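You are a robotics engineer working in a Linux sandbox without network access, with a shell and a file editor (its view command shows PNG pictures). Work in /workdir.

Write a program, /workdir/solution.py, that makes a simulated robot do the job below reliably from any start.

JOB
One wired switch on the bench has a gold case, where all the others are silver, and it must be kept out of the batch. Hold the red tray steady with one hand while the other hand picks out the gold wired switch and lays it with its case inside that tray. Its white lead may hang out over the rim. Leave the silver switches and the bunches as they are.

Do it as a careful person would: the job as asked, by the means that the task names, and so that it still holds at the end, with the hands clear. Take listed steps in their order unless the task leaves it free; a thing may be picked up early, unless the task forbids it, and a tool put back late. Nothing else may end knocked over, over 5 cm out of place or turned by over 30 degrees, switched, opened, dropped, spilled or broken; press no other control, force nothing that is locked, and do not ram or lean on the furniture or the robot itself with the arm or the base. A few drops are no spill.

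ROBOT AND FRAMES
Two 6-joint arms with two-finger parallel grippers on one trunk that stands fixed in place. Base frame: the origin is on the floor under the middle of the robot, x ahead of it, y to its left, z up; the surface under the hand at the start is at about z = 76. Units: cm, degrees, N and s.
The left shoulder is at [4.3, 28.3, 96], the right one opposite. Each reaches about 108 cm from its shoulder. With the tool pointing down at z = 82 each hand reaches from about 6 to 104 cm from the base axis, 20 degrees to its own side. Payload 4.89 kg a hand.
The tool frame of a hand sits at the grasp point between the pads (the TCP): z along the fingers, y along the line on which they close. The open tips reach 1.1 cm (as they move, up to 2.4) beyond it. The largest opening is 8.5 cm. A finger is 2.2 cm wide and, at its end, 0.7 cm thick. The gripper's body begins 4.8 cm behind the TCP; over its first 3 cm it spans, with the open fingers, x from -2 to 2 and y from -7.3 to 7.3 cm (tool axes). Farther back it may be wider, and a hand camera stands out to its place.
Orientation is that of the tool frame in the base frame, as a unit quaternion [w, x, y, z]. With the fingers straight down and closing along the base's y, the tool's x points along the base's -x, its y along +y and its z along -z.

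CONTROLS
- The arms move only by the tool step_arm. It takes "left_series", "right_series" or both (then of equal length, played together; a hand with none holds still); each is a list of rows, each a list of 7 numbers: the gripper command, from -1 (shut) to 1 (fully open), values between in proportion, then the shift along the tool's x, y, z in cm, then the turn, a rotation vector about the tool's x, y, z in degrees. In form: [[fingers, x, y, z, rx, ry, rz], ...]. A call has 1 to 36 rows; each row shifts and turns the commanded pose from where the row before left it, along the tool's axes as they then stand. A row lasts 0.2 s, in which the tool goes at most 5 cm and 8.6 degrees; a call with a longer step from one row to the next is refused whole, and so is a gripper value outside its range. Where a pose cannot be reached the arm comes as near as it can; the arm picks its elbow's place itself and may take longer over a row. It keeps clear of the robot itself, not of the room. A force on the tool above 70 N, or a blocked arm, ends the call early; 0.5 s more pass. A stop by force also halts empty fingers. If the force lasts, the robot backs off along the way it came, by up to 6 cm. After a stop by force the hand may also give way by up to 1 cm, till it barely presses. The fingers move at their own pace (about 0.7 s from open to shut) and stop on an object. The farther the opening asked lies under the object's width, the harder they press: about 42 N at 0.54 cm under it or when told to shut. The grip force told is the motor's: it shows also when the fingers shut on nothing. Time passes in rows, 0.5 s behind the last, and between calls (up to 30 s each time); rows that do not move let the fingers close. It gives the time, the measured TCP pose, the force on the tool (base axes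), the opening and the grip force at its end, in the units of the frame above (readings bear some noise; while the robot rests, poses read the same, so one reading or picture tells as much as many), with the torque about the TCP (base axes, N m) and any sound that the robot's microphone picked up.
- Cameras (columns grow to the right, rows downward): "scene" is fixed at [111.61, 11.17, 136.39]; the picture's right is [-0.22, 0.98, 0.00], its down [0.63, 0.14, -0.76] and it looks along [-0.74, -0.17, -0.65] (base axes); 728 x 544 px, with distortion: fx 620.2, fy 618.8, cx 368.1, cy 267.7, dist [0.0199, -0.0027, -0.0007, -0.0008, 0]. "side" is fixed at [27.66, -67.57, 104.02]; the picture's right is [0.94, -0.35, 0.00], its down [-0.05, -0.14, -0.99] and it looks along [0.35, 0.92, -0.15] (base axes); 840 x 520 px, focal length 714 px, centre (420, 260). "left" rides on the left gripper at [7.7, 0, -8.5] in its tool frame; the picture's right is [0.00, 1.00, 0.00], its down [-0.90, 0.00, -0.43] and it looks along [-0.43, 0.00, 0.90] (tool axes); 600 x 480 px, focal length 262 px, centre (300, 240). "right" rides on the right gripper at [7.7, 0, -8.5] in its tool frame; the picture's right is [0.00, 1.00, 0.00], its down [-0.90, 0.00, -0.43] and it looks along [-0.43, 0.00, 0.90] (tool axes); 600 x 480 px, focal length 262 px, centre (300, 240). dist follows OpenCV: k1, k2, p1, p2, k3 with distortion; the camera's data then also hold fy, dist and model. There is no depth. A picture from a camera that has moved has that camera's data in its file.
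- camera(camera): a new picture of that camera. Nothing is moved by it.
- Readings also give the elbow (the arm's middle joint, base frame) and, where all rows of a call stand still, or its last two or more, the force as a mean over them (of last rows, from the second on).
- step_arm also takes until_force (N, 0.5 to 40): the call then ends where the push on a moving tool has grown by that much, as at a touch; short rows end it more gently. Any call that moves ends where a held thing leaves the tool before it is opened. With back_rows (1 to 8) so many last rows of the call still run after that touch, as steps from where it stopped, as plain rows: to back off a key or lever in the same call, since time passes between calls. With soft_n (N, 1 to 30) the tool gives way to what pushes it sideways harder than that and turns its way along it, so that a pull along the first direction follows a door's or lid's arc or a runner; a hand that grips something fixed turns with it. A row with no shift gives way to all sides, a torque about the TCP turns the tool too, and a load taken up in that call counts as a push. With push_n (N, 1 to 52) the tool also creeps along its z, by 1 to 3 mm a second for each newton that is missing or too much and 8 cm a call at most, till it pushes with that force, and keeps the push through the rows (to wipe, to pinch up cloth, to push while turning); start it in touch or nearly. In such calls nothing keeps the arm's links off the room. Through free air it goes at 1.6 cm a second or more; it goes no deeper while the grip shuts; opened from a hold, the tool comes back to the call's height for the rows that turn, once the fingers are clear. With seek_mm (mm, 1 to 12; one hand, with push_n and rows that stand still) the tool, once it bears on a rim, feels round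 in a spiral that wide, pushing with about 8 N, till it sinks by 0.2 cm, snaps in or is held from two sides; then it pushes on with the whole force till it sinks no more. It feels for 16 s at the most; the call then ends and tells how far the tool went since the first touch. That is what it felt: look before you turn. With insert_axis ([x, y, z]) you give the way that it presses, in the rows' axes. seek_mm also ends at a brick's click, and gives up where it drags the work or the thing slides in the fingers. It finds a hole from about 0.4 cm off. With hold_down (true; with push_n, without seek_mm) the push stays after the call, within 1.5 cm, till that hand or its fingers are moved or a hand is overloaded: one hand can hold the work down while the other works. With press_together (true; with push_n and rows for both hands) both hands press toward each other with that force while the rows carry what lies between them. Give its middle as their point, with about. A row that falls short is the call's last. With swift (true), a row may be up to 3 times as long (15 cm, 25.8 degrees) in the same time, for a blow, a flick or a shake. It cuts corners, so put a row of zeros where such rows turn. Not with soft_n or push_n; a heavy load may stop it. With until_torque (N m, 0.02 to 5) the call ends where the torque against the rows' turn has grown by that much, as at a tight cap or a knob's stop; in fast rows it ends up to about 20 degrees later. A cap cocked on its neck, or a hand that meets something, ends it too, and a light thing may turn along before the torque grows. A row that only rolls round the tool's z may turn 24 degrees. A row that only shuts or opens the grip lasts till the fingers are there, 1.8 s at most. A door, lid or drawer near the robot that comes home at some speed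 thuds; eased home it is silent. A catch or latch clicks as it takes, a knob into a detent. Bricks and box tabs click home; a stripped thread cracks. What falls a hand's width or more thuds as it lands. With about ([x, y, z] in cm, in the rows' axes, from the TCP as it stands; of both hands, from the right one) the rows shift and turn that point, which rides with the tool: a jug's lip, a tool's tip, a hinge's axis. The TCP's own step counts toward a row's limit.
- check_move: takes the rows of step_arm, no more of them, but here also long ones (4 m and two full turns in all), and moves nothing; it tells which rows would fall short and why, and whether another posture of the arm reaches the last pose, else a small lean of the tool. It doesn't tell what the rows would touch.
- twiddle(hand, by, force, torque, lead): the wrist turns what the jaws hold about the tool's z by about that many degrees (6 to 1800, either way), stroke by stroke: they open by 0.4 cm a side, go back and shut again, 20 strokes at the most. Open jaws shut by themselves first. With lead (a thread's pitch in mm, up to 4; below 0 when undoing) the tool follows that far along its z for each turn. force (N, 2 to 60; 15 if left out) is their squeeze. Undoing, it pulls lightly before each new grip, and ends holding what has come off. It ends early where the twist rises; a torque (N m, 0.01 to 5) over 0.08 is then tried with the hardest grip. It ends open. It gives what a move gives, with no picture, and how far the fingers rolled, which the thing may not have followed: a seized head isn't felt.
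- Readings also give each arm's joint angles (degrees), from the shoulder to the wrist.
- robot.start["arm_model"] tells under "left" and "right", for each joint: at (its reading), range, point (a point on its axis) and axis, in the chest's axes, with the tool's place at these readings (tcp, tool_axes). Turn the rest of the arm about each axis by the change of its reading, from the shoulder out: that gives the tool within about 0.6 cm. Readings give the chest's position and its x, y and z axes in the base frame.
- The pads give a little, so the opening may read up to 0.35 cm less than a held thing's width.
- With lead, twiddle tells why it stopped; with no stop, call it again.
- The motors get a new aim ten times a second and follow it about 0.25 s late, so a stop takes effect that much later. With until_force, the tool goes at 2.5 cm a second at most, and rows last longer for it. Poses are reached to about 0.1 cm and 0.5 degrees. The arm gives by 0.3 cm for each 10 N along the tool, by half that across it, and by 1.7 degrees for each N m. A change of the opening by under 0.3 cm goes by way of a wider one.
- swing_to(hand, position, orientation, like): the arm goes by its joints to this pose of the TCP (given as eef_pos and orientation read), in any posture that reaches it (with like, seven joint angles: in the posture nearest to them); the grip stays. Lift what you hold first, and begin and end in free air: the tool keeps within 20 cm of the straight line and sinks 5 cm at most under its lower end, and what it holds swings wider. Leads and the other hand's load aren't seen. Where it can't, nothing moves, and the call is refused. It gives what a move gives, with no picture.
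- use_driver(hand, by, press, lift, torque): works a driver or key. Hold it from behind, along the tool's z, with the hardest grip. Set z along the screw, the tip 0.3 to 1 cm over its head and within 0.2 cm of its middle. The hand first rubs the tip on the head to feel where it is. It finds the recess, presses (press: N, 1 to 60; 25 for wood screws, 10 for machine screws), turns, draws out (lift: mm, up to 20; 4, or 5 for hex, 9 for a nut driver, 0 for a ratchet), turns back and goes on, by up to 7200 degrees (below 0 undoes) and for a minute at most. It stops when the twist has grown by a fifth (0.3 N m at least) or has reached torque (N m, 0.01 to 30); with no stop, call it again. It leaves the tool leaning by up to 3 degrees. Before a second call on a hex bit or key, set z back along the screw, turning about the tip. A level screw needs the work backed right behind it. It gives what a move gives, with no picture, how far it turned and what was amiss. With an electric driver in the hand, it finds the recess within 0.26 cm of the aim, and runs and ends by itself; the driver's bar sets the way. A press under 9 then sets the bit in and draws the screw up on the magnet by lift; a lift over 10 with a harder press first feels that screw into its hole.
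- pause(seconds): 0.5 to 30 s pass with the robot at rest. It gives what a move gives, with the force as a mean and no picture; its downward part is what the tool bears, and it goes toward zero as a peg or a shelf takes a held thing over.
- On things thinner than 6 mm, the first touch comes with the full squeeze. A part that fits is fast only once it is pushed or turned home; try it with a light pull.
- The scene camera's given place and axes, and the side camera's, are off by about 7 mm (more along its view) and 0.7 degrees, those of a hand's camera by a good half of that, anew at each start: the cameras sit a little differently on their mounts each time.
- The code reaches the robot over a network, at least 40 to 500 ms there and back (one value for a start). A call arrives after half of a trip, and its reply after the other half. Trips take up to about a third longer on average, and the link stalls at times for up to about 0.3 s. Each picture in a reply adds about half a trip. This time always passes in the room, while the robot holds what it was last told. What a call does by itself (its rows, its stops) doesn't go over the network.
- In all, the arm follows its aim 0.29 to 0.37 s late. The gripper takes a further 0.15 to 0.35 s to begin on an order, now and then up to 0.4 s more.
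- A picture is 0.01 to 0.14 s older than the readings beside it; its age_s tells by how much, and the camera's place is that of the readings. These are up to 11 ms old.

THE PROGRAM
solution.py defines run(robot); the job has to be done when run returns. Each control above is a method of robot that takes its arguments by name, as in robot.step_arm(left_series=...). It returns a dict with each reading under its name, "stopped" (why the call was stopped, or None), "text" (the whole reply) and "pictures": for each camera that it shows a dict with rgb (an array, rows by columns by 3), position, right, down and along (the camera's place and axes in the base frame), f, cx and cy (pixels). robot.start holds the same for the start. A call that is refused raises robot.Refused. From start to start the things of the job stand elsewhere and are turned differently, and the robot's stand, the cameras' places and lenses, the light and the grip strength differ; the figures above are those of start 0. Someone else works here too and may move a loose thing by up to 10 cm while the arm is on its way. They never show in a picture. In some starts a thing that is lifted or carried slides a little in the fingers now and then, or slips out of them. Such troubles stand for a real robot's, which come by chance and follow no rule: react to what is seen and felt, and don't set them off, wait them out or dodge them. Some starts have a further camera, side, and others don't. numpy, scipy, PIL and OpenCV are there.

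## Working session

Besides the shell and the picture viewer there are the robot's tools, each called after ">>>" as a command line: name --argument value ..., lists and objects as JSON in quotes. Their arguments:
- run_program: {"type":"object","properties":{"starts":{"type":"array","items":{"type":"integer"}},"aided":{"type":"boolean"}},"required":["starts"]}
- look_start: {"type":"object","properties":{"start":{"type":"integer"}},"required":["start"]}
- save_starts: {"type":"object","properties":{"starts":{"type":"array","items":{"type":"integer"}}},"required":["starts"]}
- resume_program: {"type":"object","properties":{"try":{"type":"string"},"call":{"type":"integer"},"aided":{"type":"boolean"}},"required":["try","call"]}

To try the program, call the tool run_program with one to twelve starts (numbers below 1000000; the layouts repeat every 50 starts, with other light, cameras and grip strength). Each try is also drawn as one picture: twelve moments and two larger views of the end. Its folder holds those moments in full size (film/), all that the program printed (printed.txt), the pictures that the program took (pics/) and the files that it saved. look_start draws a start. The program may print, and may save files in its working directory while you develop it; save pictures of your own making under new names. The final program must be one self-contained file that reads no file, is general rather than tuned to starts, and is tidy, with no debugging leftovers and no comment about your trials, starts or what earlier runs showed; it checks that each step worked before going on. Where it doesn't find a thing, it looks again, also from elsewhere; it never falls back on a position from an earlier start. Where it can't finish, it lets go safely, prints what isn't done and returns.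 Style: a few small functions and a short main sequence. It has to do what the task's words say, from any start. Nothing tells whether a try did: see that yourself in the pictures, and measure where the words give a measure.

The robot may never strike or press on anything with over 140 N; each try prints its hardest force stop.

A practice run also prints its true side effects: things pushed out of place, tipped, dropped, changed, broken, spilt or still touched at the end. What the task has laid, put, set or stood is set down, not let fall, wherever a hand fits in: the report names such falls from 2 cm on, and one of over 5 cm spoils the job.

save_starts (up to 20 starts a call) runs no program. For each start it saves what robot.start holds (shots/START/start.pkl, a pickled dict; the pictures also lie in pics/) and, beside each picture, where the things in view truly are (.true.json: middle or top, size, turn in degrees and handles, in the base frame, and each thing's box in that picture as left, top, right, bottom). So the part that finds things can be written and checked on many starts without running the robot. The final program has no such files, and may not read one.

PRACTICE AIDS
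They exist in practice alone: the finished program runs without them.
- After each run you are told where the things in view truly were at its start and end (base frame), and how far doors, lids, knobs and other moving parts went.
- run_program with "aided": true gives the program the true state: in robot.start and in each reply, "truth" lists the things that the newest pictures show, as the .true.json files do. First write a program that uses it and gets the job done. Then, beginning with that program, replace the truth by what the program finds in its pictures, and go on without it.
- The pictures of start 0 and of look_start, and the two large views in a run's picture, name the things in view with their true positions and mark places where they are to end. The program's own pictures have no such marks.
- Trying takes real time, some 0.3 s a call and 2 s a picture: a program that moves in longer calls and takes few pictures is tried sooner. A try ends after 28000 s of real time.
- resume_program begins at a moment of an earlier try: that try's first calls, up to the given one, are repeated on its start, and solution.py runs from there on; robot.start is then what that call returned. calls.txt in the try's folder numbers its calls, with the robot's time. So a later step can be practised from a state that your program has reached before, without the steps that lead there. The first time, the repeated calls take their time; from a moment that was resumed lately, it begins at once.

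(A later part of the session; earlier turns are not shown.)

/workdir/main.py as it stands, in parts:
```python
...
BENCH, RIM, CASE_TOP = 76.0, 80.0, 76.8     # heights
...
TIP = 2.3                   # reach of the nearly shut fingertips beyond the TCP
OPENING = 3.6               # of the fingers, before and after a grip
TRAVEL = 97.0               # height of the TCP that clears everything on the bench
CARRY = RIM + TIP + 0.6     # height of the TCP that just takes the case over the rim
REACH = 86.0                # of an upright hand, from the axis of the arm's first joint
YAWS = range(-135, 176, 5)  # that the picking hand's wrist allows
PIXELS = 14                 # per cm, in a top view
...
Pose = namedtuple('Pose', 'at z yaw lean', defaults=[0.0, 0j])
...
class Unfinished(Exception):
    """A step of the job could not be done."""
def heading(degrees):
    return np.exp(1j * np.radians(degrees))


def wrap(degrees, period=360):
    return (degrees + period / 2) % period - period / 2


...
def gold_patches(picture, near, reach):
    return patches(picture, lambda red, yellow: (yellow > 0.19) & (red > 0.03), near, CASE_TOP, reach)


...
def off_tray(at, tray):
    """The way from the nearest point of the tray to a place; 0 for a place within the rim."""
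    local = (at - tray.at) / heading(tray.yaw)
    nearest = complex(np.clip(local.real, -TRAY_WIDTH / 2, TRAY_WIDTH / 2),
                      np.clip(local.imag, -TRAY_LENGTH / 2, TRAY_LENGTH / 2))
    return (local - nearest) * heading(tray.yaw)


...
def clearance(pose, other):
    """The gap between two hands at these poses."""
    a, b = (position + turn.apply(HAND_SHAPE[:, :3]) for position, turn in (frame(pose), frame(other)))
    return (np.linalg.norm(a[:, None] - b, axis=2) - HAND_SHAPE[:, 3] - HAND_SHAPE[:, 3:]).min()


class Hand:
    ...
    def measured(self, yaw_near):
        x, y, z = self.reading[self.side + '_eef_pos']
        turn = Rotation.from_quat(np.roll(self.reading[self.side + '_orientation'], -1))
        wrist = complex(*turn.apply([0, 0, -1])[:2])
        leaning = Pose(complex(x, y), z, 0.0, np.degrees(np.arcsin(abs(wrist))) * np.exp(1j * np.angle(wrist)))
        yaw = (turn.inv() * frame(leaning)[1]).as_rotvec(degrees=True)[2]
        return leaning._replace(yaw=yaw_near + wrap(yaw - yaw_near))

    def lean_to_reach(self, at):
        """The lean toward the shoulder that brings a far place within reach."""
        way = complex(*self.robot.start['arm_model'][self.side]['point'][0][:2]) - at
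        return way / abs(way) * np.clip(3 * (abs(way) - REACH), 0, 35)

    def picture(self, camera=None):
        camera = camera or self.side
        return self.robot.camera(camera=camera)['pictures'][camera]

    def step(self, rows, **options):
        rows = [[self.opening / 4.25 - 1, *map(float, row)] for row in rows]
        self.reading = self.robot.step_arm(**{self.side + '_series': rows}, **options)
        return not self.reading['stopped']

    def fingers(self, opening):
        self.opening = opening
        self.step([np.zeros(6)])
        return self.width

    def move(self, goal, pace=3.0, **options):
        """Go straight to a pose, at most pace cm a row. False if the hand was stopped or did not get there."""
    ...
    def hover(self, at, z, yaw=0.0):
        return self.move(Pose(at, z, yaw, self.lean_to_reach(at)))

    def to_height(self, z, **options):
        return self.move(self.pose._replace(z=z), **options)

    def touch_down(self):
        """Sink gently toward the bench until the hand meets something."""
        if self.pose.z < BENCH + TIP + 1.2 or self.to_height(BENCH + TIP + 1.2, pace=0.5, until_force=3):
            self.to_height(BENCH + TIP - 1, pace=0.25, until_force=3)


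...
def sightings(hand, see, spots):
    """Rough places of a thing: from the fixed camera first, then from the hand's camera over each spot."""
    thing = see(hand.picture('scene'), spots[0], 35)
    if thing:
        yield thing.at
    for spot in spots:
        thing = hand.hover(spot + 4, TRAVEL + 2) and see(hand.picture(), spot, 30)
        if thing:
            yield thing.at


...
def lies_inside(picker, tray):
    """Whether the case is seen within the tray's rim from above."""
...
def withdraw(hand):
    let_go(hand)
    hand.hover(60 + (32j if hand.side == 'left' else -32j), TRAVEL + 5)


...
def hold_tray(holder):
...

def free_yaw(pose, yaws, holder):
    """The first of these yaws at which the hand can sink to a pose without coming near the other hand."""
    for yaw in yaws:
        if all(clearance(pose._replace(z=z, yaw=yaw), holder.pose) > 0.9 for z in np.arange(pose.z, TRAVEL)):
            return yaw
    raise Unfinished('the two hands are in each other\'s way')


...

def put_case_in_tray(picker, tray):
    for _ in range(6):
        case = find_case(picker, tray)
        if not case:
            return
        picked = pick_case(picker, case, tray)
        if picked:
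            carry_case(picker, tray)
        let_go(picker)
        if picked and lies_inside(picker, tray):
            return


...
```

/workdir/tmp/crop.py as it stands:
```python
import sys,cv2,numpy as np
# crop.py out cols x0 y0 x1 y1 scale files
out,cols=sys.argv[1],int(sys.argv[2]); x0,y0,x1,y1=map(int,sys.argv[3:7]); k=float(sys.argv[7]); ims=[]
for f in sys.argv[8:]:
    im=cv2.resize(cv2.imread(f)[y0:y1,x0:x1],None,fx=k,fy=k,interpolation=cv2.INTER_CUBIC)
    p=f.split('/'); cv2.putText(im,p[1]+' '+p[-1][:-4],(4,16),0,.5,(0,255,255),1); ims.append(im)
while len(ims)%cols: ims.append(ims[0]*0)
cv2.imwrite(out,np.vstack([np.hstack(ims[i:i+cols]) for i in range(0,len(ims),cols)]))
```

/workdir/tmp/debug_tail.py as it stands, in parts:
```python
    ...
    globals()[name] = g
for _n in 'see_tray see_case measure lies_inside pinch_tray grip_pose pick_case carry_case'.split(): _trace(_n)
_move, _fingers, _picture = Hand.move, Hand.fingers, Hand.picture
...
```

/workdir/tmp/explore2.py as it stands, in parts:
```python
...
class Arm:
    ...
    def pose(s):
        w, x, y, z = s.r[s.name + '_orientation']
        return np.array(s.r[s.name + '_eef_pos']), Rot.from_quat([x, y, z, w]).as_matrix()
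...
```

>>> resume_program --try "008_start9" --call 24 --aided true

```text
start 9: the program ran to its end; ended at 124 s after 41 calls; force stops 0; side effects: switch is still touched; tray fail is still touched; picture: runs/011_start9/film.png
truly, at the start (base frame, cm): wired switch middle [76.7, 9.6, 76.4], turned -53.0 degrees; parts tray middle [56.3, 4.0, 78.0], turned -90.0 degrees; red parts tray top [56.3, 4.0, 76.3], turned -90.0 degrees; wired switch middle [62.8, -15.4, 87.0], turned -100.0 degrees; wired switch middle [63.1, -16.3, 86.2], turned -76.0 degrees; wired switch middle [64.6, -20.6, 85.8], turned -72.0 degrees; wired switch middle [68.6, -15.2, 85.7], turned -75.0 degrees; clear sleeve middle [69.1, 43.2, 76.1]; clear sleeve middle [69.4, 41.5, 76.1]; wired switch middle [65.6, -13.1, 82.6], turned -93.0 degrees; clear sleeve middle [70.5, 38.5, 76.1]; wired switch middle [64.7, -12.5, 81.6], turned -105.0 degrees; wired switch middle [70.1, -18.5, 85.8], turned -91.0 degrees; clear sleeve middle [67.1, 51.8, 76.1]; clear sleeve middle [69.6, 50.5, 76.1]; wired switch middle [70.6, -13.9, 84.9], turned -109.0 degrees
truly, at the end (base frame, cm): wired switch middle [54.2, 0.5, 81.5], turned -55.0 degrees; parts tray middle [56.4, 4.1, 78.0], turned -89.0 degrees; red parts tray top [56.4, 4.1, 76.3], turned -89.0 degrees; wired switch middle [58.3, 13.3, 76.9], turned -63.0 degrees; wired switch middle [54.5, 16.7, 76.4], turned -68.0 degrees; wired switch middle [57.5, 16.1, 76.9], turned -60.0 degrees; wired switch middle [52.9, 19.5, 77.2], turned -148.0 degrees; wired switch middle [56.2, 19.9, 76.9], turned -65.0 degrees; steel case middle [62.9, -8.6, 76.4], turned -60.0 degrees; steel case middle [60.9, -10.9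, 76.9], turned -96.0 degrees; wired switch middle [53.0, 22.7, 76.4], turned -89.0 degrees; wired switch middle [67.9, -7.9, 81.9], turned -106.0 degrees; steel case middle [59.1, -14.1, 76.9], turned -104.0 degrees; wired switch middle [68.1, -8.0, 81.1], turned -112.0 degrees; wired switch middle [64.7, -12.5, 81.6], turned -105.0 degrees; wired switch middle [69.9, -4.9, 80.2], turned -98.0 degrees
True (-2-3.5j) 25 79.03 2.38 [0.3, -0.1, 0.5] 2.5
True (-2-3.5j) 0 78.94 2.38 [0.3, -0.4, 0.6] 1.5
True (0.8-2.2j) 25 79.04 2.38 [-0.4, -0.2, 1.6] 1.5
True (-0.5-3j) 0 78.94 2.38 [0.3, 0.4, -0.4] 1.4
True (0.8-2.2j) 12 78.96 2.38 [-0.1, 0.4, 0.2] 1.4
True (2.5-2.2j) 25 79.03 2.38 [0.0, 0.6, 0.9] 1.7
True (0.8-2.2j) 0 78.93 2.38 [0.5, 0.2, 0.9] 1.5
True (-2-3.5j) 25 79.05 2.38 [2.4, -0.8, 1.3] 2.4
```

```bash
cd /workdir && d=$(ls -d runs/*_start9 | tail -1) && python3 tmp/crop.py tmp/a.png 4 220 260 520 544 1.25 $(ls $d/pics/*.png | tail -8)
```

```text
(no output)
```

View /workdir/tmp/a.png

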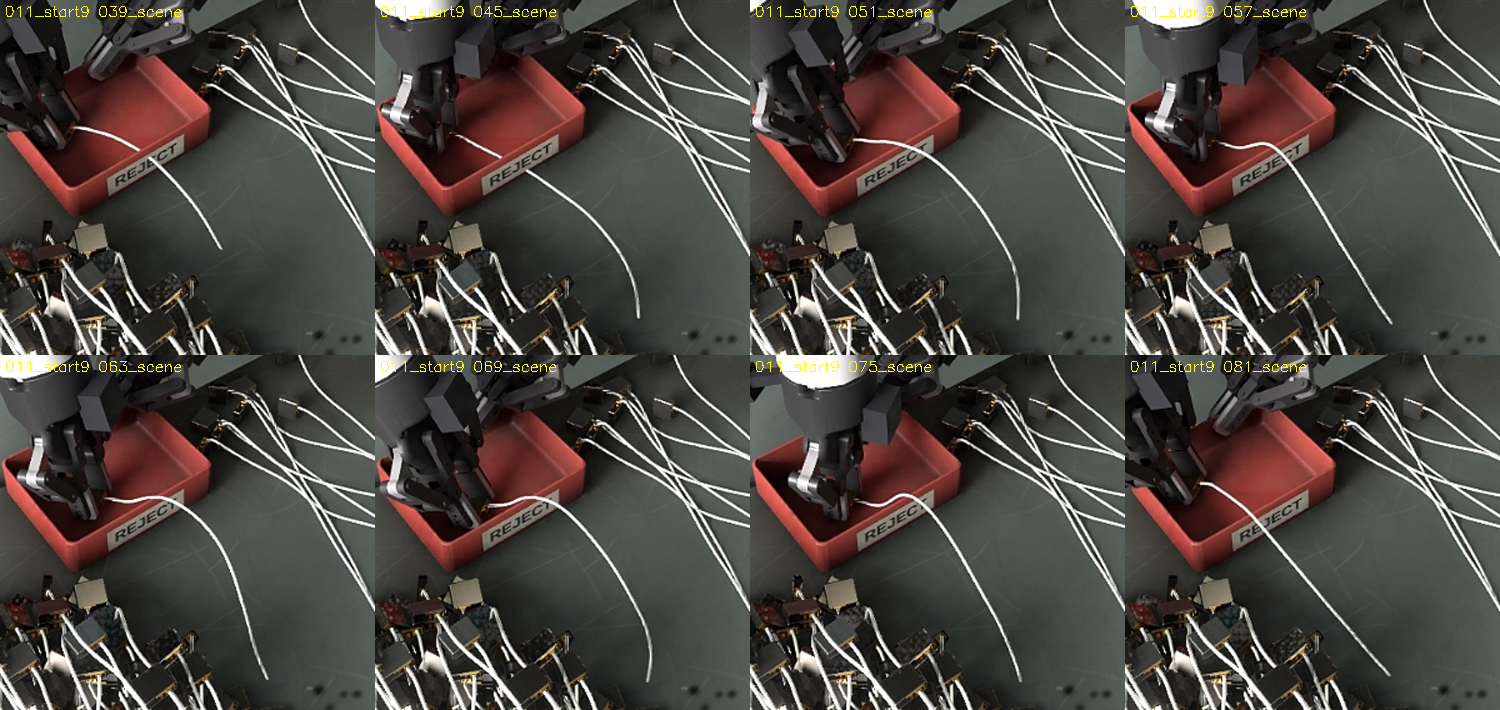

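```bash
cd /workdir && sed -n 8,13p runs/008_start9/calls.txt; cat > tmp/probe_tail.py <<'E'

def run(robot):
    holder, picker = Hand(robot, 'left'), Hand(robot, 'right')
    holder.other, picker.other = picker, holder
    holder.opening = 0
    holder.pose = holder.measured(90)
    picker.opening=3.0
    picker.move(Pose(70+3j, 97, -90))
    for yaw,gaps in (-90,(4.4,4.0,3.6,3.2,2.8,2.5)),(0,(2.0,1.6,1.3)):
      for gap in gaps:
        p=Pose(62.4+gap+3j, 84, yaw)
        picker.move(p); picker.move(p)
        picker.touch_down()
        print(yaw,gap, np.round(picker.pose.at-62.4,2), round(picker.pose.z,2), picker.width, picker.reading['right_force'])
        picker.move(p)
E
cat main.py tmp/probe_tail.py > solution.py
```

```text
8 15.4 s step_arm
9 15.7 s camera
10 19.9 s step_arm
11 22.2 s step_arm
12 22.5 s camera
13 26.9 s step_arm
```

>>> resume_program --try "008_start9" --call 11 --aided true

```text
start 9: the program ran to its end; ended at 103 s after 44 calls; force stops 0; side effects: tray fail is still touched; picture: runs/012_start9/film.png
truly, at the start (base frame, cm): wired switch middle [76.7, 9.6, 76.4], turned -53.0 degrees; parts tray middle [56.3, 4.0, 78.0], turned -90.0 degrees; red parts tray top [56.3, 4.0, 76.3], turned -90.0 degrees; wired switch middle [62.8, -15.4, 87.0], turned -100.0 degrees; wired switch middle [63.1, -16.3, 86.2], turned -76.0 degrees; wired switch middle [64.6, -20.6, 85.8], turned -72.0 degrees; wired switch middle [68.6, -15.2, 85.7], turned -75.0 degrees; clear sleeve middle [69.1, 43.2, 76.1]; clear sleeve middle [69.4, 41.5, 76.1]; wired switch middle [65.6, -13.1, 82.6], turned -93.0 degrees; clear sleeve middle [70.5, 38.5, 76.1]; wired switch middle [64.7, -12.5, 81.6], turned -105.0 degrees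; wired switch middle [70.1, -18.5, 85.8], turned -91.0 degrees; clear sleeve middle [67.1, 51.8, 76.1]; clear sleeve middle [69.6, 50.5, 76.1]; wired switch middle [70.6, -13.9, 84.9], turned -109.0 degrees
truly, at the end (base frame, cm): wired switch middle [76.7, 9.6, 76.4], turned -53.0 degrees; parts tray middle [56.4, 4.1, 78.0], turned -89.0 degrees; red parts tray top [56.4, 4.1, 76.3], turned -89.0 degrees; wired switch middle [58.3, 13.3, 76.9], turned -63.0 degrees; wired switch middle [54.5, 16.7, 76.4], turned -68.0 degrees; wired switch middle [69.9, -4.9, 80.2], turned -98.0 degrees; wired switch middle [57.5, 16.1, 76.9], turned -60.0 degrees; wired switch middle [67.9, -7.9, 81.9], turned -106.0 degrees; wired switch middle [68.0, -8.0, 81.1], turned -112.0 degrees; wired switch middle [52.9, 19.5, 77.2], turned -148.0 degrees; wired switch middle [56.2, 19.9, 76.9], turned -65.0 degrees; steel case middle [62.9, -8.6, 76.4], turned -60.0 degrees; wired switch middle [73.0, -8.0, 85.0], turned -87.0 degrees; wired switch middle [76.9, -4.1, 84.9], turned -93.0 degrees; wired switch middle [53.0, 22.7, 76.4], turned -89.0 degrees; wired switch middle [64.7, -12.5, 81.6], turned -105.0 degrees
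-90 4.4 (4.39+2.95j) 78.35 3.05 [-0.6, 0.2, 0.7]
-90 4.0 (3.95+2.99j) 78.36 3.05 [1.1, -0.1, 0.3]
-90 3.6 (3.5+2.92j) 78.34 3.05 [0.0, 0.7, 1.0]
-90 3.2 (3.27+2.99j) 78.41 3.05 [-0.8, 0.3, 1.0]
-90 2.8 (2.76+2.96j) 81.63 3.05 [0.5, -0.3, 0.7]
-90 2.5 (2.52+3.05j) 81.76 3.05 [-0.6, 0.4, 0.9]
0 2.0 (1.9+2.94j) 78.36 3.05 [1.0, 0.6, 0.6]
0 1.6 (1.57+2.92j) 78.34 3.05 [0.1, -0.2, 1.2]
0 1.3 (1.33+3.01j) 78.32 3.05 [0.0, 0.0, 0.7]
```

```bash
cd /workdir && python3 - <<'E'
s=open('main.py').read()
a=s.index('def free_yaw'); b=s.index('def put_case_in_tray')
s=s[:a]+'''def first_free(poses, holder):
    """The first of these poses to which the hand can sink without coming near the other hand."""
    for pose in poses:
        if all(clearance(pose._replace(z=z), holder.pose) > 0.9 for z in np.arange(pose.z, TRAVEL)):
            return pose
    raise Unfinished('there is no room for the hand that picks the switch')


def grips(picker, case, tray):
    """Poses that take the case clear of the tray's wall, first those by its two ends, which leave the lead free."""
    away = off_tray(case.at, tray)
    gap, away = abs(away), away / abs(away)
    ends, sides = case.yaw, case.yaw + 90
    for axis in (ends, sides) if case.width > 1.6 else (sides, ends):
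        local = away / heading(axis)
        overlap = abs(local.real) * (OPENING / 2 + 1.75) + abs(local.imag) * 1.3 - gap
        shift = np.clip(overlap, 0, 0.3)
        tilt = np.degrees(np.arctan2(max(overlap - shift, 0), (RIM - BENCH) * abs(local.imag)))
        lean = np.copysign(tilt, local.imag) * heading(axis + 90) + picker.lean_to_reach(case.at)
        if tilt < 25 and abs((lean / heading(axis)).real) < 8:
            yaw = wrap(axis - 45, 180) - 45     # the camera stands out low: first to the side away from the bunches
            for yaw in [yaw, yaw + 180] if yaw + 180 <= YAWS[-1] else [yaw]:
                yield Pose(case.at + away * shift + TIP * lean * np.pi / 180, BENCH + TIP, yaw, lean)


def pick_case(picker, case, tray):
    """Grip the case, if it is still where it was, and lift it to just above the rim."""
    grip = first_free(grips(picker, case, tray), picker.other)
    if not (picker.move(grip._replace(z=picker.pose.z)) and picker.to_height(CARRY, until_force=4)
            and any(p.length > 1.5 and abs(p.at - case.at) < 1.4 for p in gold_patches(picker.picture(), case.at, 6))):
        return False
    picker.touch_down()
    if picker.pose.z > grip.z + 0.8:
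        return False
    picker.to_height(picker.pose.z + 0.1)
    picker.fingers(0)
    return picker.holds_case and picker.to_height(CARRY, pace=1) and picker.holds_case


def carry_case(picker, tray):
    """Take the case over the tray from its far side, turned as little as can be, as the lead springs back."""
    ahead = heading(tray.yaw)
    yaws = sorted(YAWS, key=lambda yaw: abs(yaw - picker.pose.yaw))
    place = first_free((Pose(tray.at + (0.8 - 2.2j) * ahead, BENCH + TIP, yaw) for yaw in yaws), picker.other)
    for at in place.at + 9 * ahead, place.at:
        if not (picker.move(Pose(at, CARRY, place.yaw), pace=1.5, until_force=10) and picker.holds_case):
            return


'''+s[b:]
s=s.replace("REACH = 86.0 ","REACH = 87.5 ").replace("range(-135, 176, 5)","range(-135, 186, 5)").replace("hand.hover(spot + 4, TRAVEL + 2)","hand.hover(spot + 4, TRAVEL)")
a=s.index('def run(robot)')
s=s[:a]+'''def run(robot):
    holder, picker = Hand(robot, 'left'), Hand(robot, 'right')
    holder.other, picker.other = picker, holder
    try:
        withdraw(picker)
        for _ in range(3):
            tray = hold_tray(holder)
            put_case_in_tray(picker, tray)
            withdraw(picker)
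            withdraw(holder)
            done = lies_inside(picker, tray)
            withdraw(picker)
            if done:
                print('The gold switch lies with its case in the red tray.')
                return
        raise Unfinished('the gold switch is not seen to lie in the red tray')
    except (Unfinished, robot.Refused) as reason:
        print('Not done:', reason)
        withdraw(picker)
        withdraw(holder)
'''
open('main.py','w').write(s)
E
sed -i "s/pinch_tray grip_pose pick_case/pinch_tray first_free pick_case/" tmp/debug_tail.py; cat main.py tmp/debug_tail.py > solution.py && python3 -c "import solution" && rm -f log.txt
```

```text
(no output)
```

>>> run_program --starts '[19,25,27,12,7,8,10,11]' --aided true

```text
start 19: the program ran to its end; ended at 98 s after 44 calls; force stops 0; side effects: none; picture: runs/013_start19/film.png
truly, at the start (base frame, cm): wired switch middle [59.9, 7.5, 76.4], turned 180.0 degrees; parts tray middle [51.2, -1.0, 78.0], turned -90.0 degrees; red parts tray top [51.2, -1.0, 76.3], turned -90.0 degrees; wired switch middle [57.8, -20.4, 87.0], turned -100.0 degrees; wired switch middle [58.1, -21.2, 86.2], turned -76.0 degrees; wired switch middle [63.6, -20.2, 85.7], turned -75.0 degrees; wired switch middle [65.6, -18.9, 84.9], turned -109.0 degrees; wired switch middle [65.1, -23.5, 85.8], turned -91.0 degrees; wired switch middle [59.6, -25.6, 85.8], turned -72.0 degrees; wired switch middle [66.5, -17.4, 84.3], turned -88.0 degrees; wired switch middle [68.0, -13.0, 84.9], turned -87.0 degrees; wired switch middle [60.6, -18.1, 82.6], turned -93.0 degrees; wired switch middle [69.4, -13.6, 84.3], turned -117.0 degrees; wired switch middle [59.7, -17.5, 81.6], turned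 -105.0 degrees; wired switch middle [62.9, -12.9, 81.9], turned -106.0 degrees; wired switch middle [74.3, -11.8, 86.6], turned -88.0 degrees
truly, at the end (base frame, cm): wired switch middle [52.0, -2.3, 76.9], turned -179.0 degrees; parts tray middle [51.3, -0.9, 78.0], turned -90.0 degrees; red parts tray top [51.3, -0.9, 76.3], turned -90.0 degrees; wired switch middle [59.6, -25.7, 85.8], turned -72.0 degrees; wired switch middle [56.4, -35.2, 84.2], turned -46.0 degrees; wired switch middle [65.1, -23.5, 85.8], turned -91.0 degrees; wired switch middle [57.8, -20.4, 87.0], turned -101.0 degrees; wired switch middle [58.2, -21.3, 86.2], turned -75.0 degrees; wired switch middle [63.6, -20.2, 85.6], turned -75.0 degrees; wired switch middle [57.7, -30.0, 80.5], turned -160.0 degrees; switch bunch middle [71.4, -29.1, 82.1], turned -90.0 degrees; white sleeve bunch middle [72.5, -34.2, 82.2], turned -88.0 degrees; switch lead middle [70.4, -24.1, 84.1]; wired switch middle [65.6, -18.9, 84.9], turned -109.0 degrees; switch lead middle [71.4, -22.8, 84.5]; switch lead middle [73.8, -24.6, 84.3]
The gold switch lies with its case in the red tray.

start 25: the program ran to its end; ended at 86 s after 43 calls; force stops 0; side effects: none; picture: runs/013_start25/film.png
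truly, at the start (base frame, cm): wired switch middle [67.6, 5.7, 76.4], turned -7.0 degrees; parts tray middle [56.3, 4.0, 78.0], turned -90.0 degrees; red parts tray top [56.3, 4.0, 76.3], turned -90.0 degrees; wired switch middle [62.8, -15.4, 87.0], turned -100.0 degrees; wired switch middle [63.1, -16.3, 86.2], turned -76.0 degrees; wired switch middle [64.6, -20.6, 85.8], turned -72.0 degrees; wired switch middle [68.6, -15.2, 85.7], turned -75.0 degrees; wired switch middle [65.6, -13.1, 82.6], turned -93.0 degrees; wired switch middle [64.7, -12.5, 81.6], turned -105.0 degrees; wired switch middle [70.1, -18.5, 85.8], turned -91.0 degrees; wired switch middle [70.6, -13.9, 84.9], turned -109.0 degrees; wired switch middle [61.0, -18.7, 78.9], turned -81.0 degrees; wired switch middle [67.9, -7.9, 81.9], turned -106.0 degrees; wired switch middle [71.5, -12.4, 84.3], turned -88.0 degrees; steel case middle [59.1, -14.1, 76.9], turned -104.0 degrees; wired switch middle [68.0, -8.0, 81.1], turned -112.0 degrees
truly, at the end (base frame, cm): wired switch middle [57.0, 1.6, 77.1], turned -1.0 degrees; parts tray middle [56.2, 4.1, 78.0], turned -90.0 degrees; red parts tray top [56.2, 4.1, 76.3], turned -90.0 degrees; wired switch middle [61.4, -30.1, 84.3], turned -47.0 degrees; wired switch middle [64.6, -20.6, 85.8], turned -72.0 degrees; wired switch middle [63.1, -16.3, 86.2], turned -76.0 degrees; wired switch middle [62.8, -15.4, 87.0], turned -100.0 degrees; wired switch middle [62.7, -25.0, 80.5], turned -159.0 degrees; wired switch middle [70.1, -18.5, 85.8], turned -91.0 degrees; white sleeve bunch middle [77.5, -29.2, 82.2], turned -87.0 degrees; wired switch middle [68.6, -15.2, 85.7], turned -75.0 degrees; switch bunch middle [76.3, -24.1, 82.1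], turned -90.0 degrees; steel case middle [56.7, -26.9, 76.4], turned -110.0 degrees; wired switch middle [58.8, 23.8, 77.2], turned -153.0 degrees; wired switch middle [52.4, 29.3, 76.9], turned -103.0 degrees; wired switch middle [61.0, -18.7, 78.9], turned -81.0 degrees
The gold switch lies with its case in the red tray.

start 27: the program ran to its end; ended at 90 s after 47 calls; force stops 0; side effects: none; picture: runs/013_start27/film.png
truly, at the start (base frame, cm): wired switch middle [66.4, 0.6, 76.4], turned -81.0 degrees; parts tray middle [56.2, -6.0, 78.0], turned -90.0 degrees; red parts tray top [56.2, -6.0, 76.3], turned -90.0 degrees; wired switch middle [62.8, -25.4, 87.0], turned -100.0 degrees; wired switch middle [63.1, -26.3, 86.2], turned -76.0 degrees; wired switch middle [64.6, -30.6, 85.8], turned -72.0 degrees; wired switch middle [68.6, -25.2, 85.7], turned -75.0 degrees; wired switch middle [65.6, -23.1, 82.6], turned -93.0 degrees; wired switch middle [64.7, -22.5, 81.6], turned -105.0 degrees; wired switch middle [70.1, -28.5, 85.8], turned -91.0 degrees; wired switch middle [70.6, -23.9, 84.9], turned -109.0 degrees; wired switch middle [71.5, -22.4, 84.3], turned -88.0 degrees; wired switch middle [67.9, -17.9, 81.9], turned -106.0 degrees; wired switch middle [61.0, -28.7, 78.9], turned -81.0 degrees; wired switch middle [68.0, -18.0, 81.1], turned -112.0 degrees; wired switch middle [73.0, -18.0, 85.0], turned -87.0 degrees
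truly, at the end (base frame, cm): wired switch middle [57.2, -7.2, 76.8], turned -82.0 degrees; parts tray middle [56.7, -5.9, 78.0], turned -90.0 degrees; red parts tray top [56.7, -5.9, 76.3], turned -90.0 degrees; wired switch middle [62.8, -25.4, 87.0], turned -100.0 degrees; wired switch middle [64.6, -30.6, 85.8], turned -72.0 degrees; wired switch middle [63.2, -26.2, 86.2], turned -76.0 degrees; wired switch middle [70.1, -28.5, 85.8], turned -91.0 degrees; wired switch middle [61.4, -40.1, 84.3], turned -47.0 degrees; wired switch middle [68.6, -25.2, 85.7], turned -75.0 degrees; wired switch middle [70.6, -23.9, 84.9], turned -109.0 degrees; wired switch middle [62.7, -35.0, 80.5], turned -159.0 degrees; wired switch middle [65.6, -23.1, 82.6], turned -93.0 degrees; wired switch middle [64.7, -22.5, 81.6], turned -105.0 degrees; wired switch middle [71.5, -22.4, 84.3], turned -88.0 degrees; wired switch middle [61.0, -28.7, 78.9], turned -81.0 degrees; switch lead middle [75.4, -29.1, 84.1]
The gold switch lies with its case in the red tray.

start 12: the program ran to its end; ended at 77 s after 43 calls; force stops 0; side effects: none; picture: runs/013_start12/film.png
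truly, at the start (base frame, cm): wired switch middle [71.0, -2.5, 76.4], turned -109.0 degrees; parts tray middle [51.2, -6.0, 78.0], turned -90.0 degrees; red parts tray top [51.2, -6.0, 76.3], turned -90.0 degrees; wired switch middle [57.8, -25.4, 87.0], turned -100.0 degrees; wired switch middle [58.1, -26.2, 86.2], turned -76.0 degrees; wired switch middle [59.6, -30.6, 85.8], turned -72.0 degrees; wired switch middle [63.6, -25.2, 85.7], turned -75.0 degrees; wired switch middle [65.1, -28.5, 85.8], turned -91.0 degrees; wired switch middle [65.6, -23.9, 84.9], turned -109.0 degrees; wired switch middle [66.5, -22.4, 84.3], turned -88.0 degrees; clear sleeve middle [68.2, 28.0, 76.1]; clear sleeve middle [65.5, 28.5, 76.1]; wired switch middle [60.6, -23.1, 82.6], turned -93.0 degrees; wired switch middle [68.0, -18.0, 85.0], turned -87.0 degrees; clear sleeve middle [64.4, 31.5, 76.1]; switch lead middle [71.4, -27.8, 84.5]
truly, at the end (base frame, cm): wired switch middle [51.4, -7.9, 77.1], turned -112.0 degrees; parts tray middle [51.3, -6.0, 78.0], turned -90.0 degrees; red parts tray top [51.3, -6.0, 76.3], turned -90.0 degrees; wired switch middle [59.6, -30.6, 85.8], turned -72.0 degrees; wired switch middle [57.8, -25.4, 87.0], turned -100.0 degrees; wired switch middle [58.2, -26.2, 86.2], turned -76.0 degrees; wired switch middle [65.1, -28.5, 85.8], turned -91.0 degrees; wired switch middle [63.6, -25.2, 85.7], turned -75.0 degrees; wired switch middle [65.6, -23.9, 84.9], turned -109.0 degrees; wired switch middle [56.4, -40.1, 84.3], turned -47.0 degrees; switch lead middle [70.4, -29.1, 84.1]; wired switch middle [66.5, -22.4, 84.3], turned -88.0 degrees; switch lead middle [71.4, -27.8, 84.5]; wired switch middle [60.6, -23.1, 82.6], turned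 -93.0 degrees; wired switch middle [57.7, -35.0, 80.5], turned -159.0 degrees; switch bunch middle [71.3, -34.1, 82.1], turned -90.0 degrees
The gold switch lies with its case in the red tray.

start 7: the program ran to its end; ended at 78 s after 43 calls; force stops 0; side effects: none; picture: runs/013_start7/film.png
truly, at the start (base frame, cm): wired switch middle [70.9, 6.0, 76.4], turned -170.0 degrees; parts tray middle [56.3, 4.0, 78.0], turned -90.0 degrees; red parts tray top [56.3, 4.0, 76.3], turned -90.0 degrees; wired switch middle [62.8, -15.4, 87.0], turned -100.0 degrees; wired switch middle [63.1, -16.3, 86.2], turned -76.0 degrees; wired switch middle [64.6, -20.6, 85.8], turned -72.0 degrees; wired switch middle [61.4, -30.1, 84.3], turned -47.0 degrees; wired switch middle [68.6, -15.2, 85.7], turned -75.0 degrees; wired switch middle [70.1, -18.5, 85.8], turned -91.0 degrees; wired switch middle [65.6, -13.1, 82.6], turned -93.0 degrees; wired switch middle [64.7, -12.5, 81.6], turned -105.0 degrees; wired switch middle [62.7, -25.0, 80.5], turned -159.0 degrees; wired switch middle [61.0, -18.7, 78.9], turned -81.0 degrees; wired switch middle [70.6, -13.9, 84.9], turned -109.0 degrees; wired switch middle [52.4, 29.3, 76.9], turned -103.0 degrees; wired switch middle [58.8, 23.8, 77.2], turned -153.0 degrees
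truly, at the end (base frame, cm): wired switch middle [56.3, 3.2, 76.8], turned -154.0 degrees; parts tray middle [56.0, 4.0, 78.0], turned -90.0 degrees; red parts tray top [56.0, 4.0, 76.3], turned -90.0 degrees; wired switch middle [61.4, -30.2, 84.2], turned -46.0 degrees; wired switch middle [64.6, -20.7, 85.8], turned -73.0 degrees; wired switch middle [63.2, -16.3, 86.2], turned -75.0 degrees; wired switch middle [62.8, -15.4, 87.0], turned -101.0 degrees; wired switch middle [62.7, -25.0, 80.5], turned -159.0 degrees; wired switch middle [70.1, -18.5, 85.8], turned -90.0 degrees; wired switch middle [68.6, -15.2, 85.6], turned -75.0 degrees; white sleeve bunch middle [77.5, -29.2, 82.2], turned -88.0 degrees; switch bunch middle [76.4, -24.1, 82.1], turned -90.0 degrees; wired switch middle [58.8, 23.8, 77.2], turned -153.0 degrees; steel case middle [56.7, -26.9, 76.4], turned -110.0 degrees; wired switch middle [52.4, 29.3, 76.9], turned -103.0 degrees; wired switch middle [61.2, -18.7, 78.9], turned -81.0 degrees
The gold switch lies with its case in the red tray.

start 8: the program ran to its end; ended at 84 s after 45 calls; force stops 0; side effects: none; picture: runs/013_start8/film.png
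truly, at the start (base frame, cm): wired switch middle [72.3, 10.9, 76.4], turned 172.0 degrees; parts tray middle [56.3, 4.0, 78.0], turned -90.0 degrees; red parts tray top [56.3, 4.0, 76.3], turned -90.0 degrees; wired switch middle [62.8, -15.4, 87.0], turned -100.0 degrees; wired switch middle [63.1, -16.3, 86.2], turned -76.0 degrees; wired switch middle [64.6, -20.6, 85.8], turned -72.0 degrees; wired switch middle [68.6, -15.2, 85.7], turned -75.0 degrees; wired switch middle [70.1, -18.5, 85.8], turned -91.0 degrees; wired switch middle [70.6, -13.9, 84.9], turned -109.0 degrees; wired switch middle [71.5, -12.4, 84.3], turned -88.0 degrees; wired switch middle [65.6, -13.1, 82.6], turned -93.0 degrees; switch lead middle [75.4, -19.1, 84.1]; switch lead middle [76.4, -17.8, 84.5]; wired switch middle [64.7, -12.5, 81.6], turned -105.0 degrees; wired switch middle [73.0, -8.0, 85.0], turned -87.0 degrees; wired switch middle [61.4, -30.1, 84.3], turned -47.0 degrees
truly, at the end (base frame, cm): wired switch middle [56.6, 2.2, 76.9], turned -176.0 degrees; parts tray middle [56.2, 4.0, 78.0], turned -90.0 degrees; red parts tray top [56.2, 4.0, 76.3], turned -90.0 degrees; wired switch middle [61.4, -30.1, 84.2], turned -47.0 degrees; wired switch middle [64.6, -20.7, 85.8], turned -73.0 degrees; wired switch middle [63.2, -16.3, 86.2], turned -75.0 degrees; wired switch middle [62.8, -15.4, 87.0], turned -101.0 degrees; wired switch middle [62.7, -25.0, 80.5], turned -159.0 degrees; wired switch middle [70.1, -18.5, 85.8], turned -90.0 degrees; wired switch middle [68.6, -15.2, 85.6], turned -75.0 degrees; white sleeve bunch middle [77.5, -29.2, 82.2], turned -88.0 degrees; switch bunch middle [76.4, -24.1, 82.1], turned -90.0 degrees; wired switch middle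 [58.8, 23.8, 77.2], turned -153.0 degrees; wired switch middle [52.4, 29.3, 76.9], turned -103.0 degrees; steel case middle [56.7, -26.9, 76.4], turned -110.0 degrees; wired switch middle [61.2, -18.7, 78.8], turned -81.0 degrees
The gold switch lies with its case in the red tray.

start 10: the program ran to its end; ended at 91 s after 45 calls; force stops 0; side effects: none; picture: runs/013_start10/film.png
truly, at the start (base frame, cm): wired switch middle [67.3, 3.7, 76.4], turned -176.0 degrees; parts tray middle [56.2, -1.0, 78.0], turned -90.0 degrees; red parts tray top [56.2, -1.0, 76.3], turned -90.0 degrees; wired switch middle [64.6, -25.6, 85.8], turned -72.0 degrees; wired switch middle [62.8, -20.4, 87.0], turned -100.0 degrees; wired switch middle [63.1, -21.2, 86.2], turned -76.0 degrees; wired switch middle [61.4, -35.1, 84.3], turned -47.0 degrees; wired switch middle [70.1, -23.5, 85.8], turned -91.0 degrees; wired switch middle [68.6, -20.2, 85.7], turned -75.0 degrees; wired switch middle [62.7, -30.0, 80.5], turned -159.0 degrees; wired switch middle [70.6, -18.9, 84.9], turned -109.0 degrees; switch lead middle [75.4, -24.1, 84.1]; switch bunch middle [76.3, -29.1, 82.1], turned -90.0 degrees; wired switch middle [65.6, -18.1, 82.6], turned -93.0 degrees; switch lead middle [76.4, -22.8, 84.5]; white sleeve bunch middle [77.5, -34.2, 82.2], turned -87.0 degrees
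truly, at the end (base frame, cm): wired switch middle [56.9, -1.6, 77.0], turned -179.0 degrees; parts tray middle [56.2, -1.0, 78.0], turned -90.0 degrees; red parts tray top [56.2, -1.0, 76.3], turned -90.0 degrees; wired switch middle [64.6, -25.7, 85.8], turned -72.0 degrees; wired switch middle [61.4, -35.1, 84.2], turned -47.0 degrees; wired switch middle [62.8, -20.4, 87.0], turned -101.0 degrees; wired switch middle [63.2, -21.3, 86.2], turned -75.0 degrees; wired switch middle [70.1, -23.5, 85.8], turned -90.0 degrees; wired switch middle [62.7, -30.0, 80.5], turned -159.0 degrees; wired switch middle [68.6, -20.2, 85.6], turned -75.0 degrees; wired switch middle [70.6, -18.9, 84.9], turned -109.0 degrees; wired switch middle [65.5, -18.1, 82.6], turned -93.0 degrees; wired switch middle [61.1, -23.7, 78.9], turned -81.0 degrees; switch bunch middle [76.4, -29.1, 82.1], turned -90.0 degrees; white sleeve bunch middle [77.5, -34.2, 82.2], turned -88.0 degrees; switch lead middle [75.4, -24.1, 84.1]
The gold switch lies with its case in the red tray.

start 11: the program ran to its end; ended at 81 s after 43 calls; force stops 0; side effects: none; picture: runs/013_start11/film.png
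truly, at the start (base frame, cm): wired switch middle [73.9, -0.3, 76.4], turned 34.0 degrees; parts tray middle [56.2, -6.0, 78.0], turned -90.0 degrees; red parts tray top [56.2, -6.0, 76.3], turned -90.0 degrees; wired switch middle [62.7, -25.4, 87.0], turned -100.0 degrees; wired switch middle [63.1, -26.3, 86.2], turned -76.0 degrees; wired switch middle [64.6, -30.6, 85.8], turned -72.0 degrees; wired switch middle [68.6, -25.2, 85.7], turned -75.0 degrees; wired switch middle [70.1, -28.5, 85.8], turned -91.0 degrees; wired switch middle [61.4, -40.1, 84.3], turned -47.0 degrees; wired switch middle [70.6, -23.9, 84.9], turned -109.0 degrees; wired switch middle [65.6, -23.1, 82.6], turned -93.0 degrees; wired switch middle [64.7, -22.5, 81.6], turned -105.0 degrees; wired switch middle [62.7, -35.0, 80.5], turned -159.0 degrees; wired switch middle [71.5, -22.4, 84.3], turned -88.0 degrees; wired switch middle [61.0, -28.7, 78.9], turned -81.0 degrees; wired switch middle [52.4, 19.3, 76.9], turned -103.0 degrees
truly, at the end (base frame, cm): wired switch middle [57.2, -8.4, 77.2], turned 0.0 degrees; parts tray middle [56.3, -6.0, 78.0], turned -90.0 degrees; red parts tray top [56.3, -6.0, 76.3], turned -90.0 degrees; wired switch middle [62.7, -25.4, 87.0], turned -100.0 degrees; wired switch middle [64.6, -30.6, 85.8], turned -72.0 degrees; wired switch middle [63.1, -26.3, 86.2], turned -76.0 degrees; wired switch middle [70.1, -28.5, 85.8], turned -91.0 degrees; wired switch middle [61.4, -40.1, 84.3], turned -47.0 degrees; wired switch middle [68.6, -25.2, 85.7], turned -75.0 degrees; wired switch middle [70.6, -23.9, 84.9], turned -109.0 degrees; wired switch middle [62.7, -35.0, 80.5], turned -159.0 degrees; wired switch middle [65.6, -23.1, 82.6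], turned -93.0 degrees; wired switch middle [64.7, -22.5, 81.6], turned -105.0 degrees; wired switch middle [71.5, -22.4, 84.3], turned -88.0 degrees; wired switch middle [61.0, -28.7, 78.9], turned -81.0 degrees; switch lead middle [75.4, -29.1, 84.1]
The gold switch lies with its case in the red tray.
```

```bash
cd /workdir && n=$(ls runs | tail -1 | cut -c1-3); python3 tmp/crop.py tmp/a.png 4 150 0 500 280 1.1 $(for d in runs/${n}_*; do ls $d/pics/*_right.png | tail -1; done); grep -h "ERR wired\|pick_case\|first_free" runs/${n}_start19/log.txt
```

```text
* measure P(59.95,7.62 yaw180 2.57x1.93 f0.95 m0.10) ERR wired switch 0.05,0.12 yaw 0 tilt 0
* first_free (59.95,7.62,78.30 yaw180 lean0) 
* pick_case True 
* first_free (52.18,-2.95,78.30 yaw180 lean0) 
```

View /workdir/tmp/a.png

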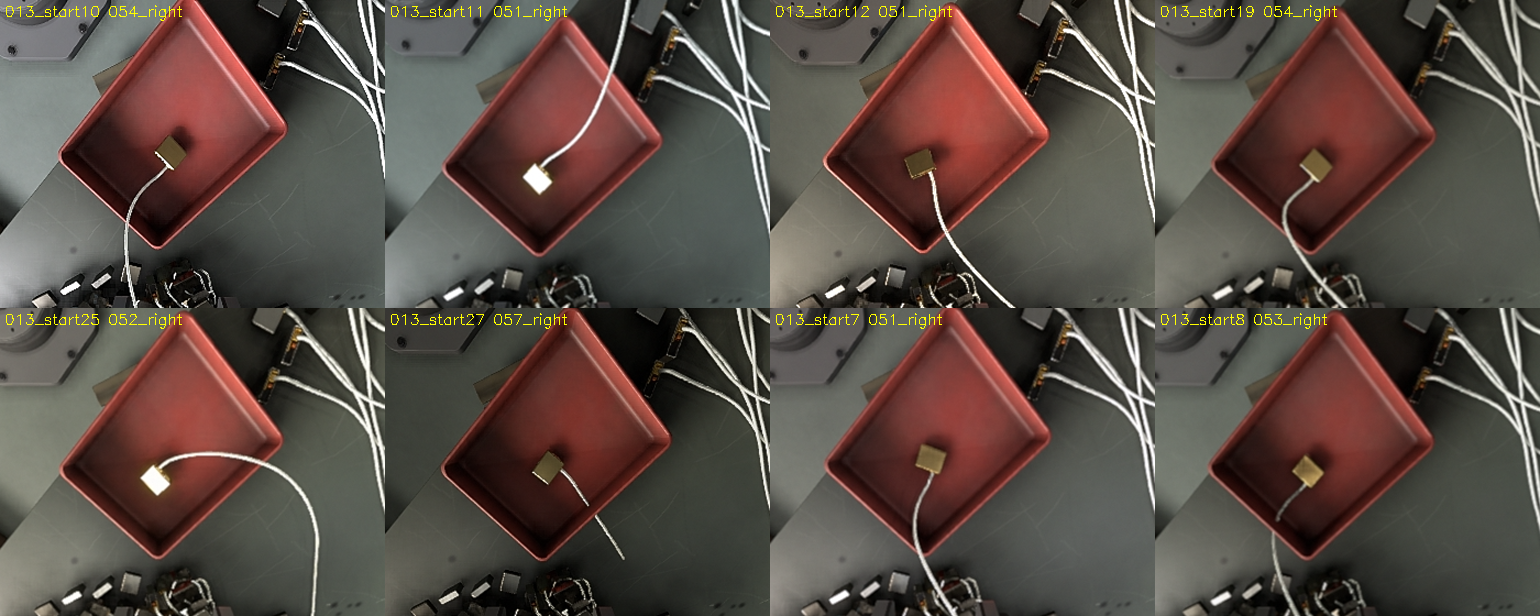

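```bash
cd /workdir && cat > tmp/probe_tail.py <<'E'

def run(robot):
    holder, picker = Hand(robot, 'left'), Hand(robot, 'right')
    holder.other, picker.other = picker, holder
    holder.opening = picker.opening = 0
    holder.pose = holder.measured(90)
    picker.pose=picker.measured(35)
    def snap():
        picker.picture('scene')
        print(picker.reading['t'], round(picker.measured(35).z,2), picker.reading['right_force'])
    snap(); robot.pause(seconds=5); snap()
    for z in np.arange(82.7,80.8,-.2):
        picker.to_height(z, pace=0.5, until_force=3); snap()
E
cat main.py tmp/probe_tail.py > solution.py
```

```text
(no output)
```

>>> resume_program --try "008_start9" --call 26 --aided true

```text
start 9: the program ran to its end; ended at 84 s after 23 calls; force stops 0; side effects: switch is still touched; tray fail is still touched; picture: runs/014_start9/film.png
truly, at the start (base frame, cm): wired switch middle [76.7, 9.6, 76.4], turned -53.0 degrees; parts tray middle [56.3, 4.0, 78.0], turned -90.0 degrees; red parts tray top [56.3, 4.0, 76.3], turned -90.0 degrees; wired switch middle [62.8, -15.4, 87.0], turned -100.0 degrees; wired switch middle [63.1, -16.3, 86.2], turned -76.0 degrees; wired switch middle [64.6, -20.6, 85.8], turned -72.0 degrees; wired switch middle [68.6, -15.2, 85.7], turned -75.0 degrees; clear sleeve middle [69.1, 43.2, 76.1]; clear sleeve middle [69.4, 41.5, 76.1]; wired switch middle [65.6, -13.1, 82.6], turned -93.0 degrees; clear sleeve middle [70.5, 38.5, 76.1]; wired switch middle [64.7, -12.5, 81.6], turned -105.0 degrees; wired switch middle [70.1, -18.5, 85.8], turned -91.0 degrees; clear sleeve middle [67.1, 51.8, 76.1]; clear sleeve middle [69.6, 50.5, 76.1]; wired switch middle [70.6,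 -13.9, 84.9], turned -109.0 degrees
truly, at the end (base frame, cm): wired switch middle [57.1, 1.9, 78.8], turned -55.0 degrees; parts tray middle [56.4, 4.1, 78.0], turned -89.0 degrees; red parts tray top [56.4, 4.1, 76.3], turned -89.0 degrees; wired switch middle [58.3, 13.3, 76.9], turned -63.0 degrees; wired switch middle [54.5, 16.7, 76.4], turned -68.0 degrees; wired switch middle [57.5, 16.1, 76.9], turned -60.0 degrees; wired switch middle [52.9, 19.5, 77.2], turned -148.0 degrees; steel case middle [62.9, -8.6, 76.4], turned -60.0 degrees; wired switch middle [56.2, 19.9, 76.9], turned -65.0 degrees; steel case middle [60.9, -10.9, 76.9], turned -96.0 degrees; wired switch middle [69.9, -4.9, 80.2], turned -98.0 degrees; wired switch middle [67.9, -7.9, 81.9], turned -106.0 degrees; wired switch middle [68.1, -8.0, 81.1], turned -112.0 degrees; wired switch middle [53.0, 22.7, 76.4], turned -89.0 degrees; wired switch middle [64.7, -12.5, 81.6], turned -105.0 degrees; steel case middle [59.1, -14.1, 76.9], turned -104.0 degrees
61.1 82.99 [1.1, 0.2, 0.2]
61.1 82.99 [1.1, 0.2, 0.2]
69.0 82.67 [-0.3, -0.5, 0.4]
70.7 82.59 [-0.3, 0.9, -0.4]
72.2 82.26 [0.2, 0.0, 0.7]
73.8 82.09 [0.3, 0.1, -0.3]
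75.4 81.9 [-0.6, 1.0, -0.7]
77.2 81.68 [0.1, 0.2, 0.2]
79.0 81.5 [-0.3, 0.6, -0.2]
80.7 81.4 [-1.8, 0.3, -0.5]
82.3 81.07 [0.1, 0.5, 0.4]
83.9 80.83 [0.2, 0.8, -0.4]
```

```bash
cd /workdir && d=$(ls -d runs/*_start9 | tail -1) && python3 tmp/crop.py tmp/a.png 6 280 330 480 544 1.3 $(ls $d/pics/*.png | tail -12)
```

```text
(no output)
```

View /workdir/tmp/a.png

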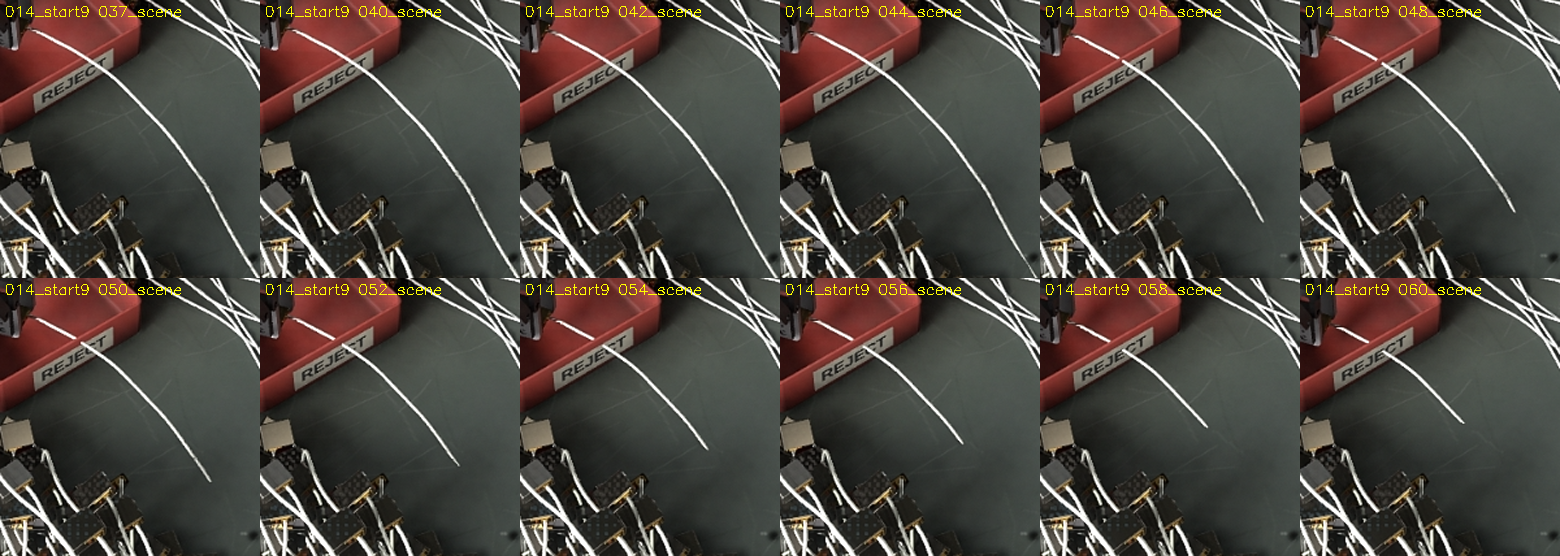

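```bash
cd /workdir && cat > tmp/probe_tail.py <<'E'

def run(robot):
    holder, picker = Hand(robot, 'left'), Hand(robot, 'right')
    holder.other, picker.other = picker, holder
    holder.opening = picker.opening = 0
    holder.pose = holder.measured(90)
    u=heading(35); P=57.17+1.99j
    slow=dict(pace=1.5, until_force=10); fast=dict(pace=1.5)
    down=dict(pace=.5, until_force=3)
    T=[(slow,down,35,0j,0),(slow,fast,35,0j,0),(slow,down,20,0j,0),(slow,down,35,-15*u,0),(fast,down,35,0j,0),(fast,fast,35,0j,0),(slow,down,35,0j,1),(slow,dict(pace=3.5),35,0j,0),(fast,fast,35,-15*u,0),(slow,down,35,0j,0)]
    for carry,desc,yaw,lean,wiggle in T:
        picker.move(Pose(76+9j, 82.9, 35))
        for at in P+9,P: picker.move(Pose(at, 82.9, 35), **carry)
        if wiggle: picker.step([[0,0,0,0,8,0],[0,0,0,0,-8,0]])
        picker.move(Pose(P,79.5,yaw,lean),**desc); picker.picture('scene')
        picker.move(Pose(P,93,35,-20*u)); picker.move(Pose(76+9j,93,35,-10*u))
    print(picker.width)
E
cat main.py tmp/probe_tail.py > solution.py
```

```text
(no output)
```

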